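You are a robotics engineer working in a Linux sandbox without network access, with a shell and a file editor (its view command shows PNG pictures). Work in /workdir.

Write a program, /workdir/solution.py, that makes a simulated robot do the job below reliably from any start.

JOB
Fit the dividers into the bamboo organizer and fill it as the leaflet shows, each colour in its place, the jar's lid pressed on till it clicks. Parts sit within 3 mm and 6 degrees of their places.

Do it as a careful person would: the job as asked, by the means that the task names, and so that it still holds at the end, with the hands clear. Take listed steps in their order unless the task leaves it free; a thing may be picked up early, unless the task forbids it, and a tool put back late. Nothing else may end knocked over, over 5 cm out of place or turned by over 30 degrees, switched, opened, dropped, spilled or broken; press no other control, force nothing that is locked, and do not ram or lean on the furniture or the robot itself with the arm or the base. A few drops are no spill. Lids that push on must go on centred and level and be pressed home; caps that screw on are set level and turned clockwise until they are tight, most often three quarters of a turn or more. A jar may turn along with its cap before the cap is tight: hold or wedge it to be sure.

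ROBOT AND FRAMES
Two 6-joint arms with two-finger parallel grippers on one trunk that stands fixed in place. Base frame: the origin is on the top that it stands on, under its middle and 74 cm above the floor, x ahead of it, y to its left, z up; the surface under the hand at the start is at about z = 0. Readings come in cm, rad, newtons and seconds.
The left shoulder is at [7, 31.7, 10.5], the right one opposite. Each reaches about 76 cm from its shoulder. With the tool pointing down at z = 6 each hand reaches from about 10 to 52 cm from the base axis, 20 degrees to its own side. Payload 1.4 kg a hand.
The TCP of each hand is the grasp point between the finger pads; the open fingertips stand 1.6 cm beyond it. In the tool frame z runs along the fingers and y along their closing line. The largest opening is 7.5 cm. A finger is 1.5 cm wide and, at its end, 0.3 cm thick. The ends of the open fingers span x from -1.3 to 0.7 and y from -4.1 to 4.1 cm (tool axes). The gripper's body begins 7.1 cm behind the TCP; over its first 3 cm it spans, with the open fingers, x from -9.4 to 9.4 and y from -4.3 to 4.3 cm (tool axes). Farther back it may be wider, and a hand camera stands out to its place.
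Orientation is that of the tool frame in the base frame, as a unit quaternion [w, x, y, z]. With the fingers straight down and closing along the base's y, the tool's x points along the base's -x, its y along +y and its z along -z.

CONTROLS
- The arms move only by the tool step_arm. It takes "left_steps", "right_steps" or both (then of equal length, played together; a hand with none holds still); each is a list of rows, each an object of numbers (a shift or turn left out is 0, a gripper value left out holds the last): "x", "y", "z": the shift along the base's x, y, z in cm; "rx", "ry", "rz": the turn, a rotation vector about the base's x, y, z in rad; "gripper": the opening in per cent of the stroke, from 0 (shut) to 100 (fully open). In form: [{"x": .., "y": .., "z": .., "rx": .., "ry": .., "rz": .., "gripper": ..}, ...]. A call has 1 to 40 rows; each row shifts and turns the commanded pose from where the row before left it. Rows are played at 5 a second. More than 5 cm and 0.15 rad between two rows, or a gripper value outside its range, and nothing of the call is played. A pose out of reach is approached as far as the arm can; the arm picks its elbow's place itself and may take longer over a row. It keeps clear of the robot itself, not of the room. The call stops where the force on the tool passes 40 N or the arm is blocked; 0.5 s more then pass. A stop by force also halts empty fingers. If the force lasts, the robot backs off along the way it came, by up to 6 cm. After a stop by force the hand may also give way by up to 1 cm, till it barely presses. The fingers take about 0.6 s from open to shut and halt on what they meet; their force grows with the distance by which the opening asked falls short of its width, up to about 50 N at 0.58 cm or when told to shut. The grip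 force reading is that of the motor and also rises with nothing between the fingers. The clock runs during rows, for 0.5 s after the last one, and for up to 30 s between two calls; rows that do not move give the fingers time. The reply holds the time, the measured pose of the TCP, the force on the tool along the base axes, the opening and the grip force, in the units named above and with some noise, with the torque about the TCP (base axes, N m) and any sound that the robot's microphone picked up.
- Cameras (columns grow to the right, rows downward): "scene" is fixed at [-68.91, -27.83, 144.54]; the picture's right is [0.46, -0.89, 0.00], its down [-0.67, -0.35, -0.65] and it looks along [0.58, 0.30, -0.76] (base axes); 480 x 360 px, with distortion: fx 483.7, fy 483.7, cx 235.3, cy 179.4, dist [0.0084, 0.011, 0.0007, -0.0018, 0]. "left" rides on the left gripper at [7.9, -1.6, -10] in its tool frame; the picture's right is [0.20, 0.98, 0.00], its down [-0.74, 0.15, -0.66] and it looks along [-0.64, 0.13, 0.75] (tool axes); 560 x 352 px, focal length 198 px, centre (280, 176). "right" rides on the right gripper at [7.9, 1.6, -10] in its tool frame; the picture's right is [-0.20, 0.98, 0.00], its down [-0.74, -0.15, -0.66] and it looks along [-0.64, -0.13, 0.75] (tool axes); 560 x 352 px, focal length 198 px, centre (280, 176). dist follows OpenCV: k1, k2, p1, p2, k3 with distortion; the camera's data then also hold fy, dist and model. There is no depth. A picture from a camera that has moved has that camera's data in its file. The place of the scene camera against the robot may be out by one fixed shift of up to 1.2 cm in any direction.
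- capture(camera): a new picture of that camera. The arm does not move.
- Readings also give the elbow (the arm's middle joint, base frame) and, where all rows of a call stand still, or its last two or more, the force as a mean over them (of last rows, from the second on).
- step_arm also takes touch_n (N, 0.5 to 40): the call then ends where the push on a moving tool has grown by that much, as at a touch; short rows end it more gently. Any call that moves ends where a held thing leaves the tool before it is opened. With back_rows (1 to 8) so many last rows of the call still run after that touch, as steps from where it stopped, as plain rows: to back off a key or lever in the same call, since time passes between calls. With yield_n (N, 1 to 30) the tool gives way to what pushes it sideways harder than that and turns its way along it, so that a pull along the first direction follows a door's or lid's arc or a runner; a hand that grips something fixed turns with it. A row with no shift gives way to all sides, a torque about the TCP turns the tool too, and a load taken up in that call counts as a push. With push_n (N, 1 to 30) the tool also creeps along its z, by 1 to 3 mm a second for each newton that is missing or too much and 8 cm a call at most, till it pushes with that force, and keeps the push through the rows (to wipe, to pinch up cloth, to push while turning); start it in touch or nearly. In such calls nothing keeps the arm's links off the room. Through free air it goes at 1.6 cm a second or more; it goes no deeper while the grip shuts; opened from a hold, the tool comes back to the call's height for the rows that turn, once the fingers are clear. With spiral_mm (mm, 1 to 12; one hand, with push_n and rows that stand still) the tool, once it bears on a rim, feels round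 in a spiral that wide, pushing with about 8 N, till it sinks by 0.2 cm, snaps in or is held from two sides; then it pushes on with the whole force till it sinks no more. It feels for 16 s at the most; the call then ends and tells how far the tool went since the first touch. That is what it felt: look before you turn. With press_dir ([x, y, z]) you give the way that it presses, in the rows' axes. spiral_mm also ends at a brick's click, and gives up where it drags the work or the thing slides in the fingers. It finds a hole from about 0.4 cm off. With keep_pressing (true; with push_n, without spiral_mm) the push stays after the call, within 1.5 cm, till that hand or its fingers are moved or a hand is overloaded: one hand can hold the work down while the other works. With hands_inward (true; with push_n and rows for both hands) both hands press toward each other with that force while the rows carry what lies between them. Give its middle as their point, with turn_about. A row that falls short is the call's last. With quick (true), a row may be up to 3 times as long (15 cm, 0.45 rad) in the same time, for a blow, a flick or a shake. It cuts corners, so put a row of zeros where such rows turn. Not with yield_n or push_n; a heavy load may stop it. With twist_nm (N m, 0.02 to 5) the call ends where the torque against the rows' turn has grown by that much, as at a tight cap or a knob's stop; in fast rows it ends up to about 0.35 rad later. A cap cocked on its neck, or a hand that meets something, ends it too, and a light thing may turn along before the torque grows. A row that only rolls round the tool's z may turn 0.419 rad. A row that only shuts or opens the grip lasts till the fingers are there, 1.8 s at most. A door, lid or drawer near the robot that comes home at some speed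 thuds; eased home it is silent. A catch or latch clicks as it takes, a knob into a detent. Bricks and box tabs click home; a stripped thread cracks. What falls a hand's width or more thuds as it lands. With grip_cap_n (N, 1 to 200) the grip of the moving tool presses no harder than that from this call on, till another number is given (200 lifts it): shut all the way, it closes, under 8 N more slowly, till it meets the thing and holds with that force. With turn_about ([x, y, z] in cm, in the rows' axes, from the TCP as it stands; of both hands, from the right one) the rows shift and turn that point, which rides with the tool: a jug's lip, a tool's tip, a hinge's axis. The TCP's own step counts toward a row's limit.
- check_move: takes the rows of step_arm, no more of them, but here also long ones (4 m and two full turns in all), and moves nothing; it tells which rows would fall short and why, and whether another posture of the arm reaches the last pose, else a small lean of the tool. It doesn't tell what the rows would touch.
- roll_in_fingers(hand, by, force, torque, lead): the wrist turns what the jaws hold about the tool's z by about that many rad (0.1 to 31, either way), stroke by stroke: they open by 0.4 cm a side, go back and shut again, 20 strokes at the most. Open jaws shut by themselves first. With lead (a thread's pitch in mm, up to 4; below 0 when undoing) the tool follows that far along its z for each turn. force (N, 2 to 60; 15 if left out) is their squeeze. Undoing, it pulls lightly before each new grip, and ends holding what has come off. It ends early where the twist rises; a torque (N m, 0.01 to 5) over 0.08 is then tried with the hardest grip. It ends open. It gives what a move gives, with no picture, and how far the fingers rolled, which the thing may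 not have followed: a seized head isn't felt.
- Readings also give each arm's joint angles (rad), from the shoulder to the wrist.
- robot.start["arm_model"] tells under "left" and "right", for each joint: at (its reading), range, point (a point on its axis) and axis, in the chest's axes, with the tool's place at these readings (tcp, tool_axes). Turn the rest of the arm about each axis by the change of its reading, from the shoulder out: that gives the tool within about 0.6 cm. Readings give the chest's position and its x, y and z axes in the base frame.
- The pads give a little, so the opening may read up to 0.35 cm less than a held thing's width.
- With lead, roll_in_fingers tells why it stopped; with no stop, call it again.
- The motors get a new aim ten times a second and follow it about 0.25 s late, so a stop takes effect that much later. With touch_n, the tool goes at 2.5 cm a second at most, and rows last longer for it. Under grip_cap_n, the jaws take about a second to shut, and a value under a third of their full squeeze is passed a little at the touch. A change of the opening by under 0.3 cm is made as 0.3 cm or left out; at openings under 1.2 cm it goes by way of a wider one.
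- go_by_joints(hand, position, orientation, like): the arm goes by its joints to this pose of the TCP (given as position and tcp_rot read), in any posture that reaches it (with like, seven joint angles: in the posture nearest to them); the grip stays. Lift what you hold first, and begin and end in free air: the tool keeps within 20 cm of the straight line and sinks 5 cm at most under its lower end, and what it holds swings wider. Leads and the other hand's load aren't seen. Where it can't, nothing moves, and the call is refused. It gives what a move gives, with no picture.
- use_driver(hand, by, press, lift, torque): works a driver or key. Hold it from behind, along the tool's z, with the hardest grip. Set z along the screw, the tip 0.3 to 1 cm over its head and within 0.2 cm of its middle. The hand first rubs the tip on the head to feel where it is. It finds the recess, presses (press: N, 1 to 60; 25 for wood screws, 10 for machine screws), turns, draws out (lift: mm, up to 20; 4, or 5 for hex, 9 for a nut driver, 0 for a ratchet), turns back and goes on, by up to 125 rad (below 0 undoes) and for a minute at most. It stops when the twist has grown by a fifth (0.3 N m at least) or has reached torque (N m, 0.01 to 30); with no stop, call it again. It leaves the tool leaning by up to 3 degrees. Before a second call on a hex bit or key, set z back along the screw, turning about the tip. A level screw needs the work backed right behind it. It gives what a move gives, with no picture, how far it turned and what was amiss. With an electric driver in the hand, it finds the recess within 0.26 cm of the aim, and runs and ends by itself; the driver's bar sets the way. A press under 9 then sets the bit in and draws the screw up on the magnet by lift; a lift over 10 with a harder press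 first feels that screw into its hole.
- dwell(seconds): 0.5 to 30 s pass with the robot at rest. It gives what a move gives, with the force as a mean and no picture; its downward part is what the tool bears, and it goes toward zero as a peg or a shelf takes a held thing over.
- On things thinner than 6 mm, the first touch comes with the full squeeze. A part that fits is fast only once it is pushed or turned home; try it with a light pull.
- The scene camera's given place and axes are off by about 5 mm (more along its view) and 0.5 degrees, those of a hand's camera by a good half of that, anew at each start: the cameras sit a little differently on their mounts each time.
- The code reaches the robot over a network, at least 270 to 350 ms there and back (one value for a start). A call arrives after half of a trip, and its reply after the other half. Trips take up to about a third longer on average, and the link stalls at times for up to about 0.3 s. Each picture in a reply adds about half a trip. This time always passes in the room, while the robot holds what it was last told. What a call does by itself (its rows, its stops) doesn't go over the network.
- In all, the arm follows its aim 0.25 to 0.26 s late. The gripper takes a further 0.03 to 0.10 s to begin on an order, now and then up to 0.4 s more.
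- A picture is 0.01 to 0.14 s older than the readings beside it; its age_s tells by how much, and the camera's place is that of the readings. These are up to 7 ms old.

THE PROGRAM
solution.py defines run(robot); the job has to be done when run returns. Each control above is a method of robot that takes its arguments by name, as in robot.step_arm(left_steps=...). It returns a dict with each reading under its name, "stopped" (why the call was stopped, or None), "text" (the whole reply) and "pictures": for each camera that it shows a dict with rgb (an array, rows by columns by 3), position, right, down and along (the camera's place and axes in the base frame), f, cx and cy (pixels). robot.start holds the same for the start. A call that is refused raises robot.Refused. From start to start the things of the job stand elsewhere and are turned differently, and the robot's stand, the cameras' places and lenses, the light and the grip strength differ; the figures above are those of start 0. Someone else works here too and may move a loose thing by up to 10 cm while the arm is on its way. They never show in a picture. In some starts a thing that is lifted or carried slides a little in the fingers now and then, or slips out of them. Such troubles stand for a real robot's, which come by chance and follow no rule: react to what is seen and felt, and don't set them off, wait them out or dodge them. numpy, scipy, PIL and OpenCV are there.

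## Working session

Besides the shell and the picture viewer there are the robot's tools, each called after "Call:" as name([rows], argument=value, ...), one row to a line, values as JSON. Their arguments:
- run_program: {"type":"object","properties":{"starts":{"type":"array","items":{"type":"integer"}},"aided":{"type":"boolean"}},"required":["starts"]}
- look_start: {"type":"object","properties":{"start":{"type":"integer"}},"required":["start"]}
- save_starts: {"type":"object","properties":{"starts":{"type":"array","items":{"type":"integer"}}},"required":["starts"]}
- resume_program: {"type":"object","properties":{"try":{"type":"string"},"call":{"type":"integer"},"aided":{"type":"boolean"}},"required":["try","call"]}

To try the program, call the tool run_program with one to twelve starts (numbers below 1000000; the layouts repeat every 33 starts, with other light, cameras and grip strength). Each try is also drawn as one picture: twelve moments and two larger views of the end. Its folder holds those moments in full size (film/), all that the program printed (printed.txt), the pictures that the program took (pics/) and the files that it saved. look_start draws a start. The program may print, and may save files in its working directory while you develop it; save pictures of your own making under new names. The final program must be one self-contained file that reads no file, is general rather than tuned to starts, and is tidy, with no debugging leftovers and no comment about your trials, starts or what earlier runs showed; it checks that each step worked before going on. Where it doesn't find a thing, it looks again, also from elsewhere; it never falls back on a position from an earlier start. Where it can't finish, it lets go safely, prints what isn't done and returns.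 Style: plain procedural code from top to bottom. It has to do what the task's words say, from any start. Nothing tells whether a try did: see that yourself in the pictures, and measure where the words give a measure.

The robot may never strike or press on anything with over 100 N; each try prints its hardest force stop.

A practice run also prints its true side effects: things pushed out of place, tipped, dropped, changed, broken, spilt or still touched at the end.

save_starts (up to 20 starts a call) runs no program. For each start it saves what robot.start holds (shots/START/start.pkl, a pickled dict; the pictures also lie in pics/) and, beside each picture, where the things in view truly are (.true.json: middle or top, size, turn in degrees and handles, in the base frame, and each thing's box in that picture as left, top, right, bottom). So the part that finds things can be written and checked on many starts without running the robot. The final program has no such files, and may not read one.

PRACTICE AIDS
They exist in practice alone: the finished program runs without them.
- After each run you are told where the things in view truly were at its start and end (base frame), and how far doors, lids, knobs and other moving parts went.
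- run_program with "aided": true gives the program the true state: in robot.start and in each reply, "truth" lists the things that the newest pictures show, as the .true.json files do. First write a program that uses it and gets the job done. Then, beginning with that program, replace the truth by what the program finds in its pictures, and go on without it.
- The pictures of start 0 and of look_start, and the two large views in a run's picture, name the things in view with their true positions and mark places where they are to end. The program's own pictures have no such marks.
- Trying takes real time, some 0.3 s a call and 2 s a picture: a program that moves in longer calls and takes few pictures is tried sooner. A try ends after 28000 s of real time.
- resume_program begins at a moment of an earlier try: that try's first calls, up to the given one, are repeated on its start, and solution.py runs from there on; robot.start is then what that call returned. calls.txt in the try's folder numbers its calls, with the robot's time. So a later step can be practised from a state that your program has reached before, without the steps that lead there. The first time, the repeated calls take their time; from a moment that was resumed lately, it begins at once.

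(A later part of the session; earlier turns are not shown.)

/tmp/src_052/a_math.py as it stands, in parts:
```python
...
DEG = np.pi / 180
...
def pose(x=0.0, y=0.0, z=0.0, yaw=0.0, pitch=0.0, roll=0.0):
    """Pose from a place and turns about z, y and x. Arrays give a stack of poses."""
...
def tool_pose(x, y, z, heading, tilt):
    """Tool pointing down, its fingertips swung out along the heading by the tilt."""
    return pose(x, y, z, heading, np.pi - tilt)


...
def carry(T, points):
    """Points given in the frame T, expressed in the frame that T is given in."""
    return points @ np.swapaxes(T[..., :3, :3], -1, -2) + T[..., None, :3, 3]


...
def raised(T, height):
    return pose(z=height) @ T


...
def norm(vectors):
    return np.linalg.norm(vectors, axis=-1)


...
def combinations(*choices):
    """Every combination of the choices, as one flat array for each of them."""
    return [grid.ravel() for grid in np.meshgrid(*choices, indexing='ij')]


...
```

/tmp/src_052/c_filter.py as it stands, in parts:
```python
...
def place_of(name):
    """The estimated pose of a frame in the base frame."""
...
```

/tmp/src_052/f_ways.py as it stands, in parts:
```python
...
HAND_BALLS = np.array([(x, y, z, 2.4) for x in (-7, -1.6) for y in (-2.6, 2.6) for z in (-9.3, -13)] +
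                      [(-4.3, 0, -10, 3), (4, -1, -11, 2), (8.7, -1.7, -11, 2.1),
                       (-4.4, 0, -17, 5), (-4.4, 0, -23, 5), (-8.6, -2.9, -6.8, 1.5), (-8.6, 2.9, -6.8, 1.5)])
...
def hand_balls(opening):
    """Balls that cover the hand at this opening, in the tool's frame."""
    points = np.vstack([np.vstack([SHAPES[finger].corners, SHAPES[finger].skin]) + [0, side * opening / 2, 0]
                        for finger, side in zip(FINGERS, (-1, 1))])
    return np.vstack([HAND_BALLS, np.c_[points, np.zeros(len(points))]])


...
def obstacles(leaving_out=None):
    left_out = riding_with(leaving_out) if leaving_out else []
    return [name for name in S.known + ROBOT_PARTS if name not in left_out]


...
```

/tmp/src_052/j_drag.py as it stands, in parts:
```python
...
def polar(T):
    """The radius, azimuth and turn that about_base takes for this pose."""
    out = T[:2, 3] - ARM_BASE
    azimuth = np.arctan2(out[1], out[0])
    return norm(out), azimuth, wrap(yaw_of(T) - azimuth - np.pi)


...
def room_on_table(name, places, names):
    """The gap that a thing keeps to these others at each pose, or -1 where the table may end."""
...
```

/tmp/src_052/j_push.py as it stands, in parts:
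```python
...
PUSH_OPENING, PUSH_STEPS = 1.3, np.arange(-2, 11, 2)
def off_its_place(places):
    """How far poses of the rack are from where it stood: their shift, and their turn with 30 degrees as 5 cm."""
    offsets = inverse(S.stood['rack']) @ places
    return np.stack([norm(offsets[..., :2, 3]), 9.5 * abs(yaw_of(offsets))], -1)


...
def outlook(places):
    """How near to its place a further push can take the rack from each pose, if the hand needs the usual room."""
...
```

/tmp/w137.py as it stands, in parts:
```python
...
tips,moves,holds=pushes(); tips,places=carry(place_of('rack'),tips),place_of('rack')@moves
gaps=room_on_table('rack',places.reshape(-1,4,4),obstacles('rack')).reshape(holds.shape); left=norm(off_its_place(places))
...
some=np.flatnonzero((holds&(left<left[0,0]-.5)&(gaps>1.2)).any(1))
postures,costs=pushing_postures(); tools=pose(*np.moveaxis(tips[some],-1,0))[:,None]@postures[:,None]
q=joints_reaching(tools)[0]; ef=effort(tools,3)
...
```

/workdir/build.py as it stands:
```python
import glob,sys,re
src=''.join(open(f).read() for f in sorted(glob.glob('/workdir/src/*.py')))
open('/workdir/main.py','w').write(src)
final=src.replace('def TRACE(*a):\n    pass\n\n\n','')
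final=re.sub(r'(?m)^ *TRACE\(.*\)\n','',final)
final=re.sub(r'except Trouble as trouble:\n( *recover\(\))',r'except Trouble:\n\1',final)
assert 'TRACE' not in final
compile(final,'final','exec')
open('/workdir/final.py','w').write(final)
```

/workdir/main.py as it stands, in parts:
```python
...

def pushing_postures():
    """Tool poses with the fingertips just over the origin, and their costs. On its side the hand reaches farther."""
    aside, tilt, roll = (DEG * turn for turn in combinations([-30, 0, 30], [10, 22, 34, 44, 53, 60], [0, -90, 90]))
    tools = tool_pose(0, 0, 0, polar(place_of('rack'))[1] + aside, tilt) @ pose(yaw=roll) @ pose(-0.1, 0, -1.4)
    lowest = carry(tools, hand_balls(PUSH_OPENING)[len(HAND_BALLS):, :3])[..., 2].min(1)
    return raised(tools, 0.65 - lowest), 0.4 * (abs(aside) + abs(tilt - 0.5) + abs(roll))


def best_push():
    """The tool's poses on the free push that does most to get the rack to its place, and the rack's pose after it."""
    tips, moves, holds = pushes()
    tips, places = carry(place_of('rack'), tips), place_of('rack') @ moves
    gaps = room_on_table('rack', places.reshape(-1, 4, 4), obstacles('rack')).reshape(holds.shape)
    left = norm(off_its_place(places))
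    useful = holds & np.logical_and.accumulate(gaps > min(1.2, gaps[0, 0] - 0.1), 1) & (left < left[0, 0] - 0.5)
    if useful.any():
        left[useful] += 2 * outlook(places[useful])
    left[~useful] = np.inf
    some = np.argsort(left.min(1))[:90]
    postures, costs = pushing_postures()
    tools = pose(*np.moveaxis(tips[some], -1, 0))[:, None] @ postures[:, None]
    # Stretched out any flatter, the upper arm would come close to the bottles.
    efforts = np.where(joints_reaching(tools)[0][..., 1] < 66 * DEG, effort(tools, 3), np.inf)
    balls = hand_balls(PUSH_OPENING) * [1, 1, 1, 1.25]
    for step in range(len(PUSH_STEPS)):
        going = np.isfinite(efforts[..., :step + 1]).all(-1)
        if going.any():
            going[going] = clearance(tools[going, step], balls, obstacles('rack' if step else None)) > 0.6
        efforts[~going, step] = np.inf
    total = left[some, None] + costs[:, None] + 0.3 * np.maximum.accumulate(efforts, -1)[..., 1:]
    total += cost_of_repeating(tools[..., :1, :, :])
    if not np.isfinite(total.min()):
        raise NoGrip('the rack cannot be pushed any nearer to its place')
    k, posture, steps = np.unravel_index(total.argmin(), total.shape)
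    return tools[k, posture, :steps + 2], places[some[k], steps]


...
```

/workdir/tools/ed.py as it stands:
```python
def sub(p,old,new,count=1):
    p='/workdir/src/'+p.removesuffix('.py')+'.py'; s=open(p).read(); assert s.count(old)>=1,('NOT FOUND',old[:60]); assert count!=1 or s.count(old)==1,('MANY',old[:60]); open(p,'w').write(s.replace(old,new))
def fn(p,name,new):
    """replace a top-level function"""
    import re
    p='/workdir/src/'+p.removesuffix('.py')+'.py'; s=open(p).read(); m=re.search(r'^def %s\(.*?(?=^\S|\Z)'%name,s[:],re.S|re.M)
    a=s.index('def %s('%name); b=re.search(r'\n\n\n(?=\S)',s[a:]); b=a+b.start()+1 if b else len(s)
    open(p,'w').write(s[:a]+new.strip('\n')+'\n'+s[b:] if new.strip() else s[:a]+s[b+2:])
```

```bash
cd /workdir; export OMP_NUM_THREADS=1 OPENBLAS_NUM_THREADS=1; python3 - <<'E'
import sys; sys.path.insert(0,'tools')
from ed import *
fn('j_push','pushing_postures','''
def pushing_postures():
    """Tool poses for each step of a push, with the fingertips just over the origin, and their costs.

    The hand reaches farther on its side, and it may lean over as it goes.
    """
    aside, tilt, roll, lean = (DEG * turn[:, None] for turn in combinations(
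        [-30, 0, 30], [10, 22, 31, 38, 45, 52, 59], [0, -90, 90], [0, 2.5]))
    tools = tool_pose(0, 0, 0, polar(place_of('rack'))[1] + aside, tilt + lean * (PUSH_STEPS - PUSH_STEPS[0]))
    tools = tools @ pose(yaw=roll) @ pose(-0.1, 0, -1.4)
    lowest = carry(tools, hand_balls(PUSH_OPENING)[len(HAND_BALLS):, :3])[..., 2].min(-1)
    return raised(tools, 0.65 - lowest), 0.4 * (abs(aside) + abs(tilt - 0.5) + abs(roll) + 15 * lean)
''')
sub('j_push','''    gaps = room_on_table('rack', places.reshape(-1, 4, 4), obstacles('rack')).reshape(holds.shape)
    left = norm(off_its_place(places))
    useful = holds & np.logical_and.accumulate(gaps > min(1.2, gaps[0, 0] - 0.1), 1) & (left < left[0, 0] - 0.5)
    if useful.any():
        left[useful] += 2 * outlook(places[useful])
''','''    gaps = room_on_table('rack', places.reshape(-1, 4, 4), obstacles('rack')).reshape(holds.shape)
    least, left = np.minimum.accumulate(gaps, 1), norm(off_its_place(places))
    useful = holds & (least > min(0.3, gaps[0, 0] - 0.4)) & (left < left[0, 0] - 0.5)
    if useful.any():
        left[useful] += 2 * outlook(places[useful]) + 15 * (1.3 - (least + gaps)[useful] / 2).clip(0)
''')
sub('j_push',"@ postures[:, None]\n","@ postures\n")
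sub('j_push',"left[some, None] + costs[:, None] + 0.3","left[some, None] + costs + 0.3")
E
python3 build.py; cd tools; time REP=3 python3 x_push2.py 5 8 14 16 19 10 4; python3 /tmp/w137.py 2>&1 | head -7
```

```text
8 4 mu 0.2 5 END 5.4 cm 3 deg 26.3>19.5(19.9)[10cm t10 r0] 19.9>14.3(13.6)[8cm t31 r90] 13.6>6.3(6.6)[8cm t38 r90] 6.6>5.2(5.8)[2cm t59 r90] 5.8>5.1(5.4)[2cm t59 r-90]
8 18 mu 0.4 4 END 6.9 cm 4 deg 25.3>18.3(17.8)[10cm t10 r-90] GAP-1.6 17.8>12.6(12.6)[8cm t38 r-90] GAP-1.8 12.6>9.2(8.9)[4cm t59 r-90] GAP-0.9 8.9>7.5(6.9)[2cm t52 r90] GAP-0.6
n 84 over5 2 over4.4 2 mean [1.64 5.04 2.8  2.95 0.04]
[76.8  5. ] r75 az-19 h-5
(52.2, -0.2, 147) 25.2->17.0 [61.81 -2.94] 149 [10cm t10 r0] [44.91  1.92]
(60, -2.5, 152) 18.4->10.5 [66.3   5.18] 157 [10cm t45 r0] [ 52.06 -10.48]
(67.2, 4.2, 149) 9.7->6.2 [71.64  8.23] 149 [6cm t45 r0] [57.99 -3.05]
(70.5, 8.2, 144) 7.3->1.9 [75.09  5.52] 160 [6cm t31 r90] [63.18 11.46]
(71.4, 8.9, 143) 7.0->1.6 [75.91  5.05] 148 [6cm t31 r90] [65.12 13.57]
(72.6, 8.2, 151) 5.3->1.7 [75.39  5.33] 150 [4cm t38 r90] [66.58 13.74]
real	4m8.707s
user	4m1.647s
sys	0m6.836s
```

```bash
cd /workdir/tools; export OMP_NUM_THREADS=1 OPENBLAS_NUM_THREADS=1; time SEED=1 REP=3 python3 x_push2.py; sed -n 1,200p ../src/j_push.py | sed -n 36,85p; awk 'length>120' ../final.py
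```

```text
8 4 mu 0.4 5 END 4.5 cm 6 deg 26.3>19.5(19.4)[10cm t10 r0] 19.4>13.4(12.2)[10cm t52 r-90] 12.2>6.8(7.3)[6cm t59 r90] 7.3>5.7(5.1)[2cm t59 r90] 5.1>4.5(4.6)[2cm t59 r-90]
14 20 mu 0.3 4 END 5.1 cm -13 deg 25.0>15.8(16.7)[10cm t38 r0] GAP0.2 16.7>9.2(8.8)[10cm t52 r-90] GAP0.2 8.8>6.0(6.1)[4cm t45 r-90] 6.1>5.3(5.5)[2cm t52 r-90]
8 46 mu 0.3 5 END 4.7 cm 3 deg 26.5>19.6(19.1)[10cm t10 r-90] GAP-0.5 19.1>14.7(14.2)[6cm t45 r-90] GAP-0.9 14.2>6.9(7.0)[8cm t59 r90] GAP0.2 7.0>5.5(5.2)[2cm t59 r90] GAP0.3 5.2>4.5(4.7)[2cm t52 r-90] GAP0.2
8 18 mu 0.3 5 END 5.1 cm 5 deg 24.4>17.4(16.9)[10cm t10 r-90] GAP-0.5 16.9>12.5(12.2)[6cm t52 r-90] GAP-0.8 12.2>7.0(7.5)[6cm t59 r90] GAP0.5 7.5>5.9(5.8)[2cm t59 r-90] 5.8>4.8(5.1)[2cm t52 r-90]
n 162 over5 2 over4.4 4 mean [1.57 5.47 2.36 2.9  0.01]
    room = np.logical_and.accumulate((norm(tips[..., :2] - ARM_BASE) < 70.5) & (outside > 3), -1)[..., 1:]
    left = norm(off_its_place(places[:, None, None] @ moves[holds[:, 1]]))
    return np.where(room & holds[holds[:, 1]], left, left[..., :1]).min((1, 2))


def pushing_postures():
    """Tool poses for each step of a push, with the fingertips just over the origin, and their costs.

    The hand reaches farther on its side, and it may lean over as it goes.
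    """
    aside, tilt, roll, lean = (DEG * turn[:, None] for turn in combinations(
        [-30, 0, 30], [10, 22, 31, 38, 45, 52, 59], [0, -90, 90], [0, 2.5]))
    tools = tool_pose(0, 0, 0, polar(place_of('rack'))[1] + aside, tilt + lean * (PUSH_STEPS - PUSH_STEPS[0]))
    tools = tools @ pose(yaw=roll) @ pose(-0.1, 0, -1.4)
    lowest = carry(tools, hand_balls(PUSH_OPENING)[len(HAND_BALLS):, :3])[..., 2].min(-1)
    return raised(tools, 0.65 - lowest), 0.4 * (abs(aside) + abs(tilt - 0.5) + abs(roll) + 15 * lean)


def best_push():
    """The tool's poses on the free push that does most to get the rack to its place, and the rack's pose after it."""
    tips, moves, holds = pushes()
    tips, places = carry(place_of('rack'), tips), place_of('rack') @ moves
    gaps = room_on_table('rack', places.reshape(-1, 4, 4), obstacles('rack')).reshape(holds.shape)
    least, left = np.minimum.accumulate(gaps, 1), norm(off_its_place(places))
    useful = holds & (least > min(0.3, gaps[0, 0] - 0.4)) & (left < left[0, 0] - 0.5)
    if useful.any():
        left[useful] += 2 * outlook(places[useful]) + 15 * (1.3 - (least + gaps)[useful] / 2).clip(0)
    left[~useful] = np.inf
    some = np.argsort(left.min(1))[:90]
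    postures, costs = pushing_postures()
    tools = pose(*np.moveaxis(tips[some], -1, 0))[:, None] @ postures
    # Stretched out any flatter, the upper arm would come close to the bottles.
    efforts = np.where(joints_reaching(tools)[0][..., 1] < 66 * DEG, effort(tools, 3), np.inf)
    balls = hand_balls(PUSH_OPENING) * [1, 1, 1, 1.25]
    for step in range(len(PUSH_STEPS)):
        going = np.isfinite(efforts[..., :step + 1]).all(-1)
        if going.any():
            going[going] = clearance(tools[going, step], balls, obstacles('rack' if step else None)) > 0.6
        efforts[~going, step] = np.inf
    total = left[some, None] + costs + 0.3 * np.maximum.accumulate(efforts, -1)[..., 1:]
    total += cost_of_repeating(tools[..., :1, :, :])
    if not np.isfinite(total.min()):
        raise NoGrip('the rack cannot be pushed any nearer to its place')
    k, posture, steps = np.unravel_index(total.argmin(), total.shape)
    return tools[k, posture, :steps + 2], places[some[k], steps]


def push_rack():
    """Give the rack one push towards its place."""
    planned = {name: place_of(name) for name in LOOSE_THINGS if is_there(name)}
real	7m50.705s
user	7m40.593s
sys	0m8.632s
```

```bash
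cd /workdir; sed -n 1,40p final.py; sed -n 1,34p src/j_push.py; sed -n 84,125p src/j_push.py
```

```text
"""Fit the dividers into the bamboo organizer and fill it as the leaflet shows.

The left arm does the work. Its hand camera measures the things, the held part and the
arm's own error by fitting shape models to the pictures, and one Kalman filter keeps all
of these estimates. Lengths are in cm, angles in rad, and poses are 4 x 4 matrices.
"""
import re
from contextlib import suppress
from types import SimpleNamespace

import cv2
import numpy as np
from scipy.sparse import csr_matrix
from scipy.sparse.csgraph import dijkstra
from scipy.spatial import ConvexHull
from scipy.spatial.transform import Rotation

DEG = np.pi / 180
S = SimpleNamespace()


class Trouble(Exception):
    """A step did not work."""


class NoWay(Trouble):
    """The arm cannot get to a pose."""


class NoGrip(Trouble):
    """No grip suits a part."""


class NotFound(Trouble):
    """A thing is nowhere to be seen."""


# ---------------------------------------------------------------- poses

def pose(x=0.0, y=0.0, z=0.0, yaw=0.0, pitch=0.0, roll=0.0):
# ---------------------------------------------------------------- pushing the empty rack back

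PUSH_OPENING, PUSH_STEPS = 1.3, np.arange(-2, 11, 2)


def off_its_place(places):
    """How far poses of the rack are from where it stood: their shift, and their turn with 30 degrees as 5 cm."""
    offsets = inverse(S.stood['rack']) @ places
    return np.stack([norm(offsets[..., :2, 3]), 9.5 * abs(yaw_of(offsets))], -1)


def pushes():
    """Straight pushes on the rack's sides, in which it swings round the fingertips like a trailer.

    Gives, in its frame, their place at each step and, from the touch on, its pose and whether they still hold on it.
    """
    side, along, slant = combinations(range(4), np.linspace(-0.8, 0.8, 9), np.arange(-32, 33, 8) * DEG)
    half = SHAPES['rack'].half
    touch = pose(yaw=side * np.pi / 2) @ pose(-half[side % 2] - 0.7, along * half[1 - side % 2])
    tips = (touch @ pose(yaw=slant))[:, None] @ pose(PUSH_STEPS)
    swings = [-slant]
    for _ in PUSH_STEPS[2:]:
        middle = (pose(yaw=swings[-1]) @ inverse(touch))[:, :2, 3]
        swings.append(swings[-1] + 2 * middle[:, 1] / (norm(half) ** 2 / 3 + norm(middle) ** 2))
    moves = tips[:, 1:] @ pose(yaw=np.transpose(swings)) @ inverse(touch)[:, None]
    inward = (moves @ touch[:, None])[..., :2, 0]
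    holds = (unit(np.gradient(moves[..., :2, 3], axis=1)) * inward).sum(-1) > np.cos(17 * DEG)
    return tips[..., :3, 3], moves, np.logical_and.accumulate(holds, 1)


def outlook(places):
    """How near to its place a further push can take the rack from each pose, if the hand needs the usual room."""
    tips, moves, holds = pushes()
    tips = carry(places[:, None], tips[holds[:, 1]])
    """Give the rack one push towards its place."""
    planned = {name: place_of(name) for name in LOOSE_THINGS if is_there(name)}
    tools, place = best_push()
    TRACE('push', 'rack', (norm(off_its_place(planned['rack'])), norm(off_its_place(place))), (tools, place))
    S.tried.append(tools[0])
    set_opening(PUSH_OPENING)
    travel(raised(tools[0], 3))
    look()
    if not any(norm((place_of(name) - before)[:2, 3]) > 1.2 for name, before in planned.items()):
        slide(tools[0], 0.7)
        set_frame('rack', None, place, EXACT)
        loosen_on_table('rack', 1.2, 0.2)
        slide(tools[-1], 0.5)
        slide(raised(tools[-2], 3), 0.7)


def put_rack_back():
    """Push the empty rack back to where it stood, looking at it after each push."""
    S.tried = []
    for pushes_left in range(12, -1, -1):
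        try:
            if norm(off_its_place(place_of('rack'))) > 3.2 or S.tried:
                middle = place_of('rack')[:3, 3]
                if 'rack' not in look_at(middle, polar(pose(*middle))[1], tilt=24 * DEG).seen:
                    S.lost.add('rack')
                    search_for('rack')
            if norm(off_its_place(place_of('rack'))) < 3.2 or not pushes_left:
                break
            push_rack()
        except (NoGrip, NotFound):
            break
        except Trouble as trouble:
            TRACE('trouble', 'rack', trouble, None)
            recover()
    if off_its_place(place_of('rack')).max() > 5 or not is_there('rack'):
        print('Not done: the rack is not back in its place.')
```

```bash
cd /workdir; python3 build.py; cp final.py solution.py; cp final.py final_053.py; rm -rf /tmp/src_053; cp -r src /tmp/src_053; python3 -c "import ast;ast.parse(open('solution.py').read())"
```

```text
(no output)
```

Call:
run_program(starts=[143,144,145,146,147,148])

```text
start 143: the program ran to its end; ended at 1234 s after 821 calls; force stops 0; side effects: none; picture: runs/053_start143/film.png
truly, at the start (base frame, cm): bamboo organizer middle [40.4, 22.6, 2.3], turned -150.0 degrees; long divider middle [54.3, 42.1, 2.5], turned -162.0 degrees; long divider middle [53.2, 45.4, 2.5], turned -162.0 degrees; cross divider middle [52.1, 48.6, 2.5], turned -162.0 degrees; cross divider middle [51.1, 51.8, 2.5], turned -162.0 degrees; short divider middle [50.0, 55.0, 2.5], turned -162.0 degrees; red nail polish middle [24.6, 28.6, 4.0], turned -106.0 degrees; teal nail polish middle [12.2, 20.3, 4.0], turned -124.0 degrees; yellow nail polish middle [19.0, 14.3, 4.0], turned -120.0 degrees; blue nail polish middle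 [9.5, 9.2, 4.0], turned -108.0 degrees; lipstick stand middle [29.9, 2.4, 2.7], turned -142.0 degrees; pink lipstick middle [25.7, 12.9, 3.6], turned -119.0 degrees; orange lipstick middle [22.0, 8.8, 3.6], turned -134.0 degrees; purple lipstick middle [26.8, 6.4, 3.6], turned -139.0 degrees; cotton swab jar middle [14.9, -1.8, 3.5], turned -134.0 degrees; jar lid middle [35.5, -4.4, 0.7], turned -111.0 degrees
truly, at the end (base frame, cm): bamboo organizer middle [38.7, 22.6, 2.3], turned 161.0 degrees; long divider middle [38.2, 21.3, 2.5], turned 161.0 degrees; long divider middle [39.7, 25.5, 2.5], turned 161.0 degrees; cross divider middle [40.0, 22.3, 2.5], turned -109.0 degrees; cross divider middle [44.2, 20.8, 2.5], turned -109.0 degrees; short divider middle [33.7, 21.9, 2.5], turned -109.0 degrees; red nail polish middle [47.9, 24.9, 4.5], turned -105.0 degrees; teal nail polish middle [43.8, 26.4, 4.5], turned -125.0 degrees; yellow nail polish middle [46.5, 20.8, 4.5], turned -102.0 degrees; blue nail polish middle [42.4, 22.1, 4.5], turned -68.0 degrees; lipstick stand middle [36.2, 28.9, 3.2], turned 161.0 degrees; pink lipstick middle [39.4, 27.7, 6.9], turned -121.0 degrees; orange lipstick middle [36.2, 28.9, 6.9], turned -135.0 degrees; purple lipstick middle [33.1, 30.1, 6.9], turned -130.0 degrees; cotton swab jar middle [30.3, 20.9, 4.0], turned -119.0 degrees; jar lid middle [30.3, 20.9, 7.4], turned -105.0 degrees
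All parts are in place.

start 144: the program ran to its end; ended at 1473 s after 950 calls; force stops 0; side effects: none; picture: runs/053_start144/film.png
truly, at the start (base frame, cm): bamboo organizer middle [39.3, 27.3, 2.3], turned -138.0 degrees; long divider middle [64.0, 40.9, 2.5], turned -138.0 degrees; long divider middle [61.7, 43.4, 2.5], turned -138.0 degrees; cross divider middle [59.4, 45.9, 2.5], turned -138.0 degrees; cross divider middle [57.1, 48.4, 2.5], turned -138.0 degrees; short divider middle [54.8, 50.9, 2.5], turned -138.0 degrees; red nail polish middle [18.4, 24.7, 4.0], turned -110.0 degrees; teal nail polish middle [23.1, 19.6, 4.0], turned -131.0 degrees; yellow nail polish middle [13.0, 22.1, 4.0], turned -137.0 degrees; blue nail polish middle [11.4, 4.0, 4.0], turned -100.0 degrees; lipstick stand middle [29.0, 4.1, 2.7], turned -137.0 degrees; pink lipstick middle [28.1, 14.1, 3.6], turned -138.0 degrees; orange lipstick middle [20.0, 12.2, 3.6], turned -123.0 degrees; purple lipstick middle [21.3, 5.4, 3.6], turned -148.0 degrees; cotton swab jar middle [17.5, -1.6, 3.5], turned -132.0 degrees; jar lid middle [24.5, -10.1, 0.7], turned -142.0 degrees
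truly, at the end (base frame, cm): bamboo organizer middle [38.6, 27.1, 2.3], turned 160.0 degrees; long divider middle [38.1, 25.7, 2.5], turned 160.0 degrees; long divider middle [39.6, 29.9, 2.5], turned 160.0 degrees; cross divider middle [39.9, 26.6, 2.5], turned -110.0 degrees; cross divider middle [44.0, 25.0, 2.5], turned -110.0 degrees; short divider middle [33.6, 26.3, 2.5], turned -109.0 degrees; red nail polish middle [48.0, 29.2, 4.5], turned -142.0 degrees; teal nail polish middle [43.7, 30.8, 4.5], turned -132.0 degrees; yellow nail polish middle [46.5, 25.1, 4.5], turned -173.0 degrees; blue nail polish middle [42.2, 26.5, 4.5], turned -48.0 degrees; lipstick stand middle [36.3, 33.3, 3.2], turned 160.0 degrees; pink lipstick middle [39.4, 32.1, 6.9], turned -131.0 degrees; orange lipstick middle [36.3, 33.3, 6.9], turned -120.0 degrees; purple lipstick middle [33.0, 34.5, 6.9], turned -117.0 degrees; cotton swab jar middle [30.3, 25.3, 4.0], turned -117.0 degrees; jar lid middle [30.3, 25.3, 7.4], turned -130.0 degrees
All parts are in place.

start 145: the program ran to its end; ended at 1661 s after 1081 calls; force stops 0; side effects: none; picture: runs/053_start145/film.png
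truly, at the start (base frame, cm): bamboo organizer middle [37.5, 24.9, 2.3], turned -145.0 degrees; long divider middle [71.5, 32.5, 2.5], turned -101.0 degrees; long divider middle [68.2, 33.1, 2.5], turned -101.0 degrees; cross divider middle [64.8, 33.7, 2.5], turned -101.0 degrees; cross divider middle [61.5, 34.4, 2.5], turned -101.0 degrees; short divider middle [58.2, 35.0, 2.5], turned -101.0 degrees; teal nail polish middle [16.2, 21.3, 4.0], turned -124.0 degrees; yellow nail polish middle [9.3, 10.2, 4.0], turned -147.0 degrees; blue nail polish middle [16.7, 9.2, 4.0], turned -152.0 degrees; lipstick stand middle [29.3, 4.0, 2.7], turned -130.0 degrees; pink lipstick middle [29.4, 11.0, 3.6], turned -137.0 degrees; orange lipstick middle [34.8, 2.2, 3.6], turned -123.0 degrees; purple lipstick middle [12.2, 14.8, 3.6], turned -100.0 degrees; cotton swab jar middle [13.3, -3.1, 3.5], turned -120.0 degrees; jar lid middle [23.4, -10.3, 0.7], turned -129.0 degrees; cactus middle [29.3, -44.9, 8.1], turned -135.0 degrees
truly, at the end (base frame, cm): bamboo organizer middle [37.1, 22.4, 2.3], turned 149.0 degrees; long divider middle [36.3, 21.3, 2.5], turned 149.0 degrees; long divider middle [38.6, 25.0, 2.5], turned 149.0 degrees; cross divider middle [38.3, 21.7, 2.5], turned -121.0 degrees; cross divider middle [42.0, 19.5, 2.5], turned -121.0 degrees; short divider middle [32.0, 22.7, 2.5], turned -120.0 degrees; red nail polish middle [46.5, 22.9, 4.5], turned -168.0 degrees; teal nail polish middle [42.8, 25.1, 4.5], turned -153.0 degrees; yellow nail polish middle [44.3, 18.9, 4.5], turned -114.0 degrees; blue nail polish middle [40.6, 21.2, 4.5], turned -121.0 degrees; lipstick stand middle [36.0, 29.0, 3.2], turned -31.0 degrees; pink lipstick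 middle [39.0, 27.3, 6.9], turned -123.0 degrees; orange lipstick middle [36.1, 29.0, 6.9], turned -133.0 degrees; purple lipstick middle [33.1, 30.9, 6.9], turned -110.0 degrees; cotton swab jar middle [28.5, 22.4, 4.0], turned -99.0 degrees; jar lid middle [28.5, 22.4, 7.4], turned -118.0 degrees
All parts are in place.

start 146: the program ran to its end; ended at 1515 s after 971 calls; force stops 0; side effects: none; picture: runs/053_start146/film.png
truly, at the start (base frame, cm): bamboo organizer middle [45.8, 4.0, 2.3], turned 175.0 degrees; long divider middle [76.9, -2.7, 2.5], turned -164.0 degrees; long divider middle [76.0, 0.5, 2.5], turned -164.0 degrees; cross divider middle [75.1, 3.8, 2.5], turned -164.0 degrees; cross divider middle [74.1, 7.1, 2.5], turned -164.0 degrees; short divider middle [73.2, 10.4, 2.5], turned -164.0 degrees; red nail polish middle [32.1, 26.5, 4.0], turned -171.0 degrees; teal nail polish middle [30.4, 16.9, 4.0], turned 179.0 degrees; yellow nail polish middle [21.6, 19.3, 4.0], turned 179.0 degrees; blue nail polish middle [15.5, 18.0, 4.0], turned -168.0 degrees; lipstick stand middle [25.7, -0.6, 2.7], turned -172.0 degrees; pink lipstick middle [41.6, 18.1, 3.6], turned 172.0 degrees; orange lipstick middle [36.1, 20.0, 3.6], turned 159.0 degrees; purple lipstick middle [23.6, 13.1, 3.6], turned -142.0 degrees; cotton swab jar middle [9.8, 8.9, 3.5], turned -176.0 degrees; jar lid middle [17.3, 9.9, 0.7], turned 168.0 degrees
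truly, at the end (base frame, cm): bamboo organizer middle [50.9, 22.3, 2.3], turned 126.0 degrees; long divider middle [49.8, 21.4, 2.5], turned 126.0 degrees; long divider middle [53.3, 24.0, 2.5], turned 126.0 degrees; cross divider middle [51.7, 21.1, 2.5], turned -144.0 degrees; cross divider middle [54.2, 17.6, 2.5], turned -144.0 degrees; short divider middle [46.4, 24.5, 2.5], turned -144.0 degrees; red nail polish middle [59.7, 18.9, 4.5], turned -142.0 degrees; teal nail polish middle [57.1, 22.4, 4.5], turned -128.0 degrees; yellow nail polish middle [56.1, 16.4, 4.5], turned -141.0 degrees; blue nail polish middle [53.7, 19.9, 4.5], turned -164.0 degrees; lipstick stand middle [52.6, 29.1, 3.2], turned 126.0 degrees; pink lipstick middle [54.6, 26.3, 6.9], turned 159.0 degrees; orange lipstick middle [52.5, 29.0, 6.9], turned 96.0 degrees; purple lipstick middle [50.5, 31.8, 6.9], turned -144.0 degrees; cotton swab jar middle [43.0, 25.8, 4.0], turned -178.0 degrees; jar lid middle [43.0, 25.8, 7.4], turned 174.0 degrees
All parts are in place.

start 147: the program ran to its end; ended at 1302 s after 838 calls; force stops 0; side effects: none; picture: runs/053_start147/film.png
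truly, at the start (base frame, cm): bamboo organizer middle [37.9, 27.6, 2.3], turned -141.0 degrees; long divider middle [64.4, 41.6, 2.5], turned -102.0 degrees; long divider middle [61.0, 42.3, 2.5], turned -102.0 degrees; cross divider middle [57.7, 43.0, 2.5], turned -102.0 degrees; cross divider middle [54.4, 43.7, 2.5], turned -102.0 degrees; short divider middle [51.1, 44.4, 2.5], turned -102.0 degrees; red nail polish middle [25.0, 17.1, 4.0], turned -126.0 degrees; teal nail polish middle [18.4, 28.0, 4.0], turned -170.0 degrees; yellow nail polish middle [12.6, 15.3, 4.0], turned -152.0 degrees; blue nail polish middle [19.0, 10.7, 4.0], turned -122.0 degrees; lipstick stand middle [32.6, 3.1, 2.7], turned -137.0 degrees; pink lipstick middle [21.7, 21.0, 3.6], turned -129.0 degrees; orange lipstick middle [27.8, 5.5, 3.6], turned -132.0 degrees; purple lipstick middle [18.8, 1.7, 3.6], turned -121.0 degrees; cotton swab jar middle [12.3, -2.6, 3.5], turned -128.0 degrees; jar lid middle [22.0, -4.4, 0.7], turned -140.0 degrees
truly, at the end (base frame, cm): bamboo organizer middle [37.5, 27.4, 2.3], turned 163.0 degrees; long divider middle [37.0, 26.0, 2.5], turned 163.0 degrees; long divider middle [38.3, 30.3, 2.5], turned 163.0 degrees; cross divider middle [38.8, 26.9, 2.5], turned -107.0 degrees; cross divider middle [43.0, 25.6, 2.5], turned -107.0 degrees; short divider middle [32.5, 26.3, 2.5], turned -107.0 degrees; red nail polish middle [46.7, 30.1, 4.5], turned -124.0 degrees; teal nail polish middle [42.4, 31.3, 4.5], turned 142.0 degrees; yellow nail polish middle [45.5, 25.7, 4.5], turned -155.0 degrees; blue nail polish middle [41.1, 27.1, 4.5], turned -79.0 degrees; lipstick stand middle [34.8, 33.6, 3.2], turned 163.0 degrees; pink lipstick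 middle [37.9, 32.6, 6.9], turned -126.0 degrees; orange lipstick middle [34.7, 33.6, 6.9], turned -143.0 degrees; purple lipstick middle [31.4, 34.7, 6.9], turned -58.0 degrees; cotton swab jar middle [29.2, 25.3, 4.0], turned -117.0 degrees; jar lid middle [29.2, 25.3, 7.4], turned -125.0 degrees
All parts are in place.

start 148: the program ran to its end; ended at 1525 s after 921 calls; force stops 0; side effects: none; picture: runs/053_start148/film.png
truly, at the start (base frame, cm): bamboo organizer middle [51.0, 6.4, 2.3], turned 176.0 degrees; long divider middle [77.0, 0.6, 2.5], turned -170.0 degrees; long divider middle [76.4, 3.9, 2.5], turned -170.0 degrees; cross divider middle [75.8, 7.3, 2.5], turned -170.0 degrees; cross divider middle [75.2, 10.6, 2.5], turned -170.0 degrees; short divider middle [74.5, 14.0, 2.5], turned -170.0 degrees; red nail polish middle [37.7, 19.2, 4.0], turned 143.0 degrees; teal nail polish middle [29.9, 19.9, 4.0], turned 162.0 degrees; yellow nail polish middle [24.4, 12.6, 4.0], turned 179.0 degrees; blue nail polish middle [13.9, 10.7, 4.0], turned -179.0 degrees; lipstick stand middle [29.8, -1.8, 2.7], turned 175.0 degrees; pink lipstick middle [35.8, 6.4, 3.6], turned 156.0 degrees; orange lipstick middle [36.3, 12.1, 3.6], turned 168.0 degrees; purple lipstick middle [20.2, 4.5, 3.6], turned 157.0 degrees; cotton swab jar middle [13.3, 2.2, 3.5], turned 164.0 degrees; jar lid middle [20.6, -16.4, 0.7], turned -159.0 degrees
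truly, at the end (base frame, cm): bamboo organizer middle [49.7, 23.1, 2.3], turned 139.0 degrees; long divider middle [48.8, 22.0, 2.5], turned 139.0 degrees; long divider middle [51.7, 25.3, 2.5], turned 139.0 degrees; cross divider middle [50.8, 22.1, 2.5], turned -131.0 degrees; cross divider middle [54.1, 19.3, 2.5], turned -130.0 degrees; short divider middle [44.8, 24.1, 2.5], turned -131.0 degrees; red nail polish middle [59.1, 21.9, 4.5], turned 141.0 degrees; teal nail polish middle [55.8, 24.7, 4.5], turned -163.0 degrees; yellow nail polish middle [56.2, 18.6, 4.5], turned -180.0 degrees; blue nail polish middle [53.1, 21.3, 4.5], turned -171.0 degrees; lipstick stand middle [49.8, 29.9, 3.2], turned 139.0 degrees; pink lipstick middle [52.4, 27.7, 6.9], turned 150.0 degrees; orange lipstick middle [49.8, 29.9, 6.9], turned 144.0 degrees; purple lipstick middle [47.2, 32.2, 6.9], turned -144.0 degrees; cotton swab jar middle [41.4, 24.5, 4.0], turned -176.0 degrees; jar lid middle [41.4, 24.5, 7.4], turned -149.0 degrees
All parts are in place.
```

```bash
cd /workdir; export OMP_NUM_THREADS=1 OPENBLAS_NUM_THREADS=1; cat >> runs/ends.txt <<'E'
143;38.7 22.6 2.3 161;38.2 21.3 2.5 161;39.7 25.5 2.5 161;40.0 22.3 2.5 -109;44.2 20.8 2.5 -109;33.7 21.9 2.5 -109;47.9 24.9 4.5;43.8 26.4 4.5;46.5 20.8 4.5;42.4 22.1 4.5;36.2 28.9 3.2 161;39.4 27.7 6.9;36.2 28.9 6.9;33.1 30.1 6.9;30.3 20.9 4.0;30.3 20.9 7.4
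144;38.6 27.1 2.3 160;38.1 25.7 2.5 160;39.6 29.9 2.5 160;39.9 26.6 2.5 -110;44.0 25.0 2.5 -110;33.6 26.3 2.5 -109;48.0 29.2 4.5;43.7 30.8 4.5;46.5 25.1 4.5;42.2 26.5 4.5;36.3 33.3 3.2 160;39.4 32.1 6.9;36.3 33.3 6.9;33.0 34.5 6.9;30.3 25.3 4.0;30.3 25.3 7.4
145;37.1 22.4 2.3 149;36.3 21.3 2.5 149;38.6 25.0 2.5 149;38.3 21.7 2.5 -121;42.0 19.5 2.5 -121;32.0 22.7 2.5 -120;46.5 22.9 4.5;42.8 25.1 4.5;44.3 18.9 4.5;40.6 21.2 4.5;36.0 29.0 3.2 -31;39.0 27.3 6.9;36.1 29.0 6.9;33.1 30.9 6.9;28.5 22.4 4.0;28.5 22.4 7.4
146;50.9 22.3 2.3 126;49.8 21.4 2.5 126;53.3 24.0 2.5 126;51.7 21.1 2.5 -144;54.2 17.6 2.5 -144;46.4 24.5 2.5 -144;59.7 18.9 4.5;57.1 22.4 4.5;56.1 16.4 4.5;53.7 19.9 4.5;52.6 29.1 3.2 126;54.6 26.3 6.9;52.5 29.0 6.9;50.5 31.8 6.9;43.0 25.8 4.0;43.0 25.8 7.4
147;37.5 27.4 2.3 163;37.0 26.0 2.5 163;38.3 30.3 2.5 163;38.8 26.9 2.5 -107;43.0 25.6 2.5 -107;32.5 26.3 2.5 -107;46.7 30.1 4.5;42.4 31.3 4.5;45.5 25.7 4.5;41.1 27.1 4.5;34.8 33.6 3.2 163;37.9 32.6 6.9;34.7 33.6 6.9;31.4 34.7 6.9;29.2 25.3 4.0;29.2 25.3 7.4
148;49.7 23.1 2.3 139;48.8 22.0 2.5 139;51.7 25.3 2.5 139;50.8 22.1 2.5 -131;54.1 19.3 2.5 -130;44.8 24.1 2.5 -131;59.1 21.9 4.5;55.8 24.7 4.5;56.2 18.6 4.5;53.1 21.3 4.5;49.8 29.9 3.2 139;52.4 27.7 6.9;49.8 29.9 6.9;47.2 32.2 6.9;41.4 24.5 4.0;41.4 24.5 7.4
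E
python3 tools/endcheck.py runs/ends.txt | tail -6; cat tools/endcheck.py; awk -F';' '{split($2,a," "); split($12,b," "); print $1, (b[4]-a[4]+720)%360}' runs/ends.txt | tr '\n' ';'; cd tools; python3 back.py 053; cat ../src/h_grips.py
```

```text
143 worst cross 0.16 pink 0.15 short 0.15 lid 0.11 | turn 0.0
144 worst pink 0.23 stand 0.20 orange 0.20 lid 0.17 | turn 1.0
145 worst red 0.21 orange 0.15 short 0.13 long 0.13 | turn 1.0
146 worst stand 0.20 lid 0.19 jar 0.19 yellow 0.18 | turn 0.0
147 worst pink 0.18 yellow 0.17 purple 0.17 short 0.13 | turn 0.0
148 worst blue 0.16 yellow 0.16 red 0.13 lid 0.12 | turn 1.0
"""Rows: start, then x y z yaw for organizer, long, long, cross, cross, short, red, teal, yellow, blue, stand, pink, orange, purple, jar, lid (yaw only for the first six and the stand)."""
import sys, numpy as np
names='org long long cross cross short red teal yellow blue stand pink orange purple jar lid'.split()
seats=[(0,0,2.3),(0,1.4,2.5),(0,-3.0,2.5),(-1.4,0,2.5),(-5.8,0,2.5),(4.4,2.4,2.5),(-8,-5.2,4.5),(-3.6,-5.2,4.5),(-8,-.8,4.5),(-3.6,-.8,4.5),(4.4,-5.2,3.2),(1,-5.2,6.9),(4.4,-5.2,6.9),(7.8,-5.2,6.9),(7.3,4.4,4.0),(7.3,4.4,7.4)]
for line in open(sys.argv[1]):
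    if not line.strip(): continue
    s,*items=line.split(';'); v=[list(map(float,i.split())) for i in items]; assert len(v)==16,(s,len(v))
    a=np.radians(v[0][3]); R=np.array([[np.cos(a),np.sin(a)],[-np.sin(a),np.cos(a)]])
    out=[]
    for n,p,q in list(zip(names,v,seats))[1:]:
        d=np.r_[R@(np.array(p[:2])-v[0][:2])-q[:2],p[2]-q[2]]
        t=abs((p[3]-v[0][3]+45)%90-45) if len(p)>3 else 0
        out.append((np.linalg.norm(d),n,t))
    print(s,'worst',' '.join(f'{n} {e:.2f}' for e,n,t in sorted(out)[::-1][:4]),'| turn',max(t for _,_,t in out))
120 180;121 1;122 180;123 0;124 180;125 0;126 179;127 1;128 180;134 1;135 0;136 0;137 0;138 0;139 0;140 0;141 0;142 0;143 0;144 0;145 180;146 0;147 0;148 0;

# ---------------------------------------------------------------- grips

BACK, FAR_BACK = pose(z=-3.6), pose(z=-7.0)
TILTS = np.array([-12, 0, 8, 16, 24, 32, 40]) * DEG
INWARD_TILTS = np.array([-36, -24]) * DEG


def grip_at(x, y, z, heading, tilt, roll=0.0):
    """The tool's pose with the middle of its pads at this point."""
    return tool_pose(x, y, z, heading, tilt) @ pose(roll=roll) @ inverse(PADS)


def part(name, home, place, entry, width, depth):
    """Where a part belongs, how high it has to be to go in, and how it can be gripped.

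    The grips are given in its frame. Those in one row differ by turns that leave it the same.
    """
    half = SHAPES[name].half
    if name in DIVIDERS:
        spots, turns, headings, tilts = 0.6 * np.arange(-int(half[0]), int(half[0]) + 1), [0], [0, np.pi], TILTS
    elif name == 'stand':
        spots, turns, headings, tilts = [-1.7, 0, 1.7], [0, np.pi], [0], TILTS
    else:
        spots, turns, headings, tilts = [0], np.arange(24) * 15 * DEG, [0], np.r_[INWARD_TILTS, TILTS]
    x, heading, tilt = combinations(spots, headings, tilts)
    grips = grip_at(x, 0, 2 * half[2] - depth + 0.72 * np.cos(tilt) + 0.6 * abs(np.sin(tilt)), heading, tilt)
    return SimpleNamespace(home=home, place=place, entry=entry, width=width, turns=pose(yaw=turns),
                           grips=pose(yaw=turns) @ grips[:, None],
                           costs=0.9 * abs(x) + np.square((tilt - 12 * DEG) / (20 * DEG)))


PARTS = {name: part(name, *data) for name, data in {
    'first long divider': ('organizer', pose(0, -3.0, FLOOR), 4.1, 0.4, 1.7),
    'second long divider': ('organizer', pose(0, 1.4, FLOOR), 4.1, 0.4, 1.7),
    'first cross divider': ('organizer', pose(-5.8, 0, FLOOR, np.pi / 2), 4.1, 0.4, 1.7),
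    'second cross divider': ('organizer', pose(-1.4, 0, FLOOR, np.pi / 2), 4.1, 0.4, 1.7),
    'short divider': ('organizer', pose(4.4, 2.4, FLOOR, np.pi / 2), 4.1, 0.4, 1.7),
    'red polish': ('organizer', pose(-8.0, -5.2, FLOOR), 4.1, 1.7, 2.8),
    'teal polish': ('organizer', pose(-3.6, -5.2, FLOOR), 4.1, 1.7, 2.8),
    'yellow polish': ('organizer', pose(-8.0, -0.8, FLOOR), 4.1, 1.7, 2.8),
    'blue polish': ('organizer', pose(-3.6, -0.8, FLOOR), 4.1, 1.7, 2.8),
    'stand': ('organizer', pose(4.4, -5.2, FLOOR), 4.1, 3.6, 1.0),
    'pink lipstick': ('stand', pose(-HOLE_PITCH, 0, HOLE_FLOOR), 2.6, 1.98, 2.6),
    'orange lipstick': ('stand', pose(0, 0, HOLE_FLOOR), 2.6, 1.98, 2.6),
    'purple lipstick': ('stand', pose(HOLE_PITCH, 0, HOLE_FLOOR), 2.6, 1.98, 2.6),
    'jar': ('organizer', pose(7.3, 4.4, FLOOR), 4.1, 5.0, 2.4),
    'lid': ('jar', pose(0, 0, 6.2), 0.8, 5.2, 1.05),
}.items()}


def seat_of(name):
    return place_of(PARTS[name].home) @ PARTS[name].place


def wide_for(width):
    return min(width + 1.8, STROKE)


def narrow_for(width):
    return width + 1.2


def loose_for(width):
    return max(width + 0.8, 1.3)


def effort(tools, rise):
    """The strain of reaching these poses and of those that much higher."""
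    return np.maximum(strain(tools), strain(raised(tools, rise)))


def ways_to_and_from(tools, rise):
    """The poses on the way to these tool poses from behind, and on the way up from them."""
    return np.stack([tools @ BACK, tools @ pose(z=-1.5), tools, raised(tools, rise / 2), raised(tools, rise)], -3)


def cost_of_grips(tools, rise, opening, names):
    costs = np.maximum(effort(tools, rise), strain(tools @ BACK))
    return crowding(ways_to_and_from(tools, rise), costs, hand_balls(opening), names)


def cost_of_taking(name, grips, opening):
    tools = place_of(name) @ grips
    costs = cost_of_grips(tools, lift_for(name), opening, obstacles())
    usable = np.isfinite(costs)
    if usable.any():
        costs[usable] += 2 * (FAR - clearance(raised(tools[usable], -0.3), hand_balls(opening), ['body zone']))
    return costs


def cost_of_usual_grips(name):
    return cost_of_taking(name, PARTS[name].grips, wide_for(PARTS[name].width)) + PARTS[name].costs[:, None]


def cost_of_repeating(tools):
    return sum(5 * (apart(tool, tools) < 2.5) for tool in S.tried)


def cheapest_grip(name, grips, costs):
    """The row and column of the cheapest grip on a part that the robot allows. Grips tried before cost more."""
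    tools = place_of(name) @ grips
    costs = costs + cost_of_repeating(tools)
    for _ in range(30):
        if not np.isfinite(costs.min()):
            break
        best = np.unravel_index(costs.argmin(), costs.shape)
        if clear_of_body(ways_to_and_from(tools[best], lift_for(name))):
            TRACE('grip', name, costs.min(), grips[best])
            S.tried.append(tools[best])
            return best
        costs[apart(tools[best], tools) < 3.5] = np.inf
    raise NoGrip(f'there is no grip for the {name}')


def choose_grip(name):
    """The grip that suits both where the part is and where it belongs."""
    item = PARTS[name]
    to_put = cost_of_grips(seat_of(name) @ item.grips, item.entry + 1.2, loose_for(item.width), obstacles(name))
    return item.grips[cheapest_grip(name, item.grips, cost_of_usual_grips(name) + to_put.min(1)[:, None])]


def lowest_point(name):
    return carry(place_of(name), SHAPES[name].corners)[:, 2].min()


def over_organizer(name):
    middle = carry(relative(name, 'organizer'), SHAPES[name].middle)[0]
    return (abs(middle) < SHAPES['organizer'].half)[:2].all()


def lift_for(name):
    """How far a part is lifted straight up: out of the rack, a cell or a hole."""
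    clear = RIM + (2.3 if name in LIPSTICKS else 1.0)
    return max(2.2, clear - lowest_point(name) if over_organizer(name) else 0)


def reach_for(name, grip, opening, rise):
    """Bring the open fingers round a thing, guided by the camera."""
    set_opening(opening)
    far = place_of(name) @ grip @ FAR_BACK
    if np.isfinite(strain(far)) and clearance(far[None], hand_balls(S.opening), obstacles())[0] > 1:
        travel(far)
        look(name)
        if name in S.lost:
            raise Trouble(f'the {name} is not where it was')
    expected = place_of(name) @ grip
    travel(expected @ BACK)
    for _ in range(2):
        if name not in look(name).seen or apart(expected, place_of(name) @ grip) > 3:
            raise Trouble(f'the {name} is not where it was')
        settle(place_of(name) @ grip @ BACK, 0.15)
    ways = ways_to_and_from(place_of(name) @ grip, rise)
    if joints_reaching(ways)[1].min() < 0.01 or clearance(ways, hand_balls(S.opening), obstacles()).min() < 0:
        raise Trouble(f'the grip on the {name} does not suit any more')
    slide(place_of(name) @ grip, 0.7)
    look(name)
    settle(place_of(name) @ grip, 0.12)


def close_on(name, width, force, narrowest=0.0):
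    """Close the fingers on a thing of this width. If they miss it, draw them back."""
    opening = S.opening
    send([{'gripper': 100 * narrowest / STROKE}] + [{}] * 4, grip_cap_n=force)
    TRACE('closed', name, S.opening, S.reply['left_gripper_force'])
    if not width - 0.9 < S.opening < width + 0.5 or S.opening < 0.08:
        set_opening(opening)
        slide(place_of('hand') @ BACK)
        raise Trouble(f'the fingers missed the {name}')
    S.held, S.width = name, width


def grasp(name, grip, lift, width=None):
    """Close the fingers on a part and lift it. For an odd grip, which has its own width, they open less."""
    reach_for(name, grip, narrow_for(width) if width else wide_for(PARTS[name].width), lift)
    close_on(name, width or PARTS[name].width, 200 if name in DIVIDERS else 30)
    S.taken_from, S.grip = place_of(name), grip
    # The pads centre and square the part. It keeps only its offset in their plane.
    offset = to_twist(relative(name, 'hand') @ grip) * [1, 0, 1, 0, 1, 0]
    set_frame(name, 'hand', from_twist(offset) @ inverse(grip), EXACT)
    loosen(name, [0.12, 0.01, 0.08, 0.004, 0.02, 0.003], relative('hand', name))
    slide(raised(place_of('hand'), lift), 0.5)
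    look()


def let_go():
    """Open the fingers a little and draw them back from what they held."""
    name, S.held = S.held, None
    attach(name, None)
    send([{'gripper': 100 * loose_for(S.width) / STROKE}] + [{}] * 2)
    slide(place_of('hand') @ BACK, 0.6)
```

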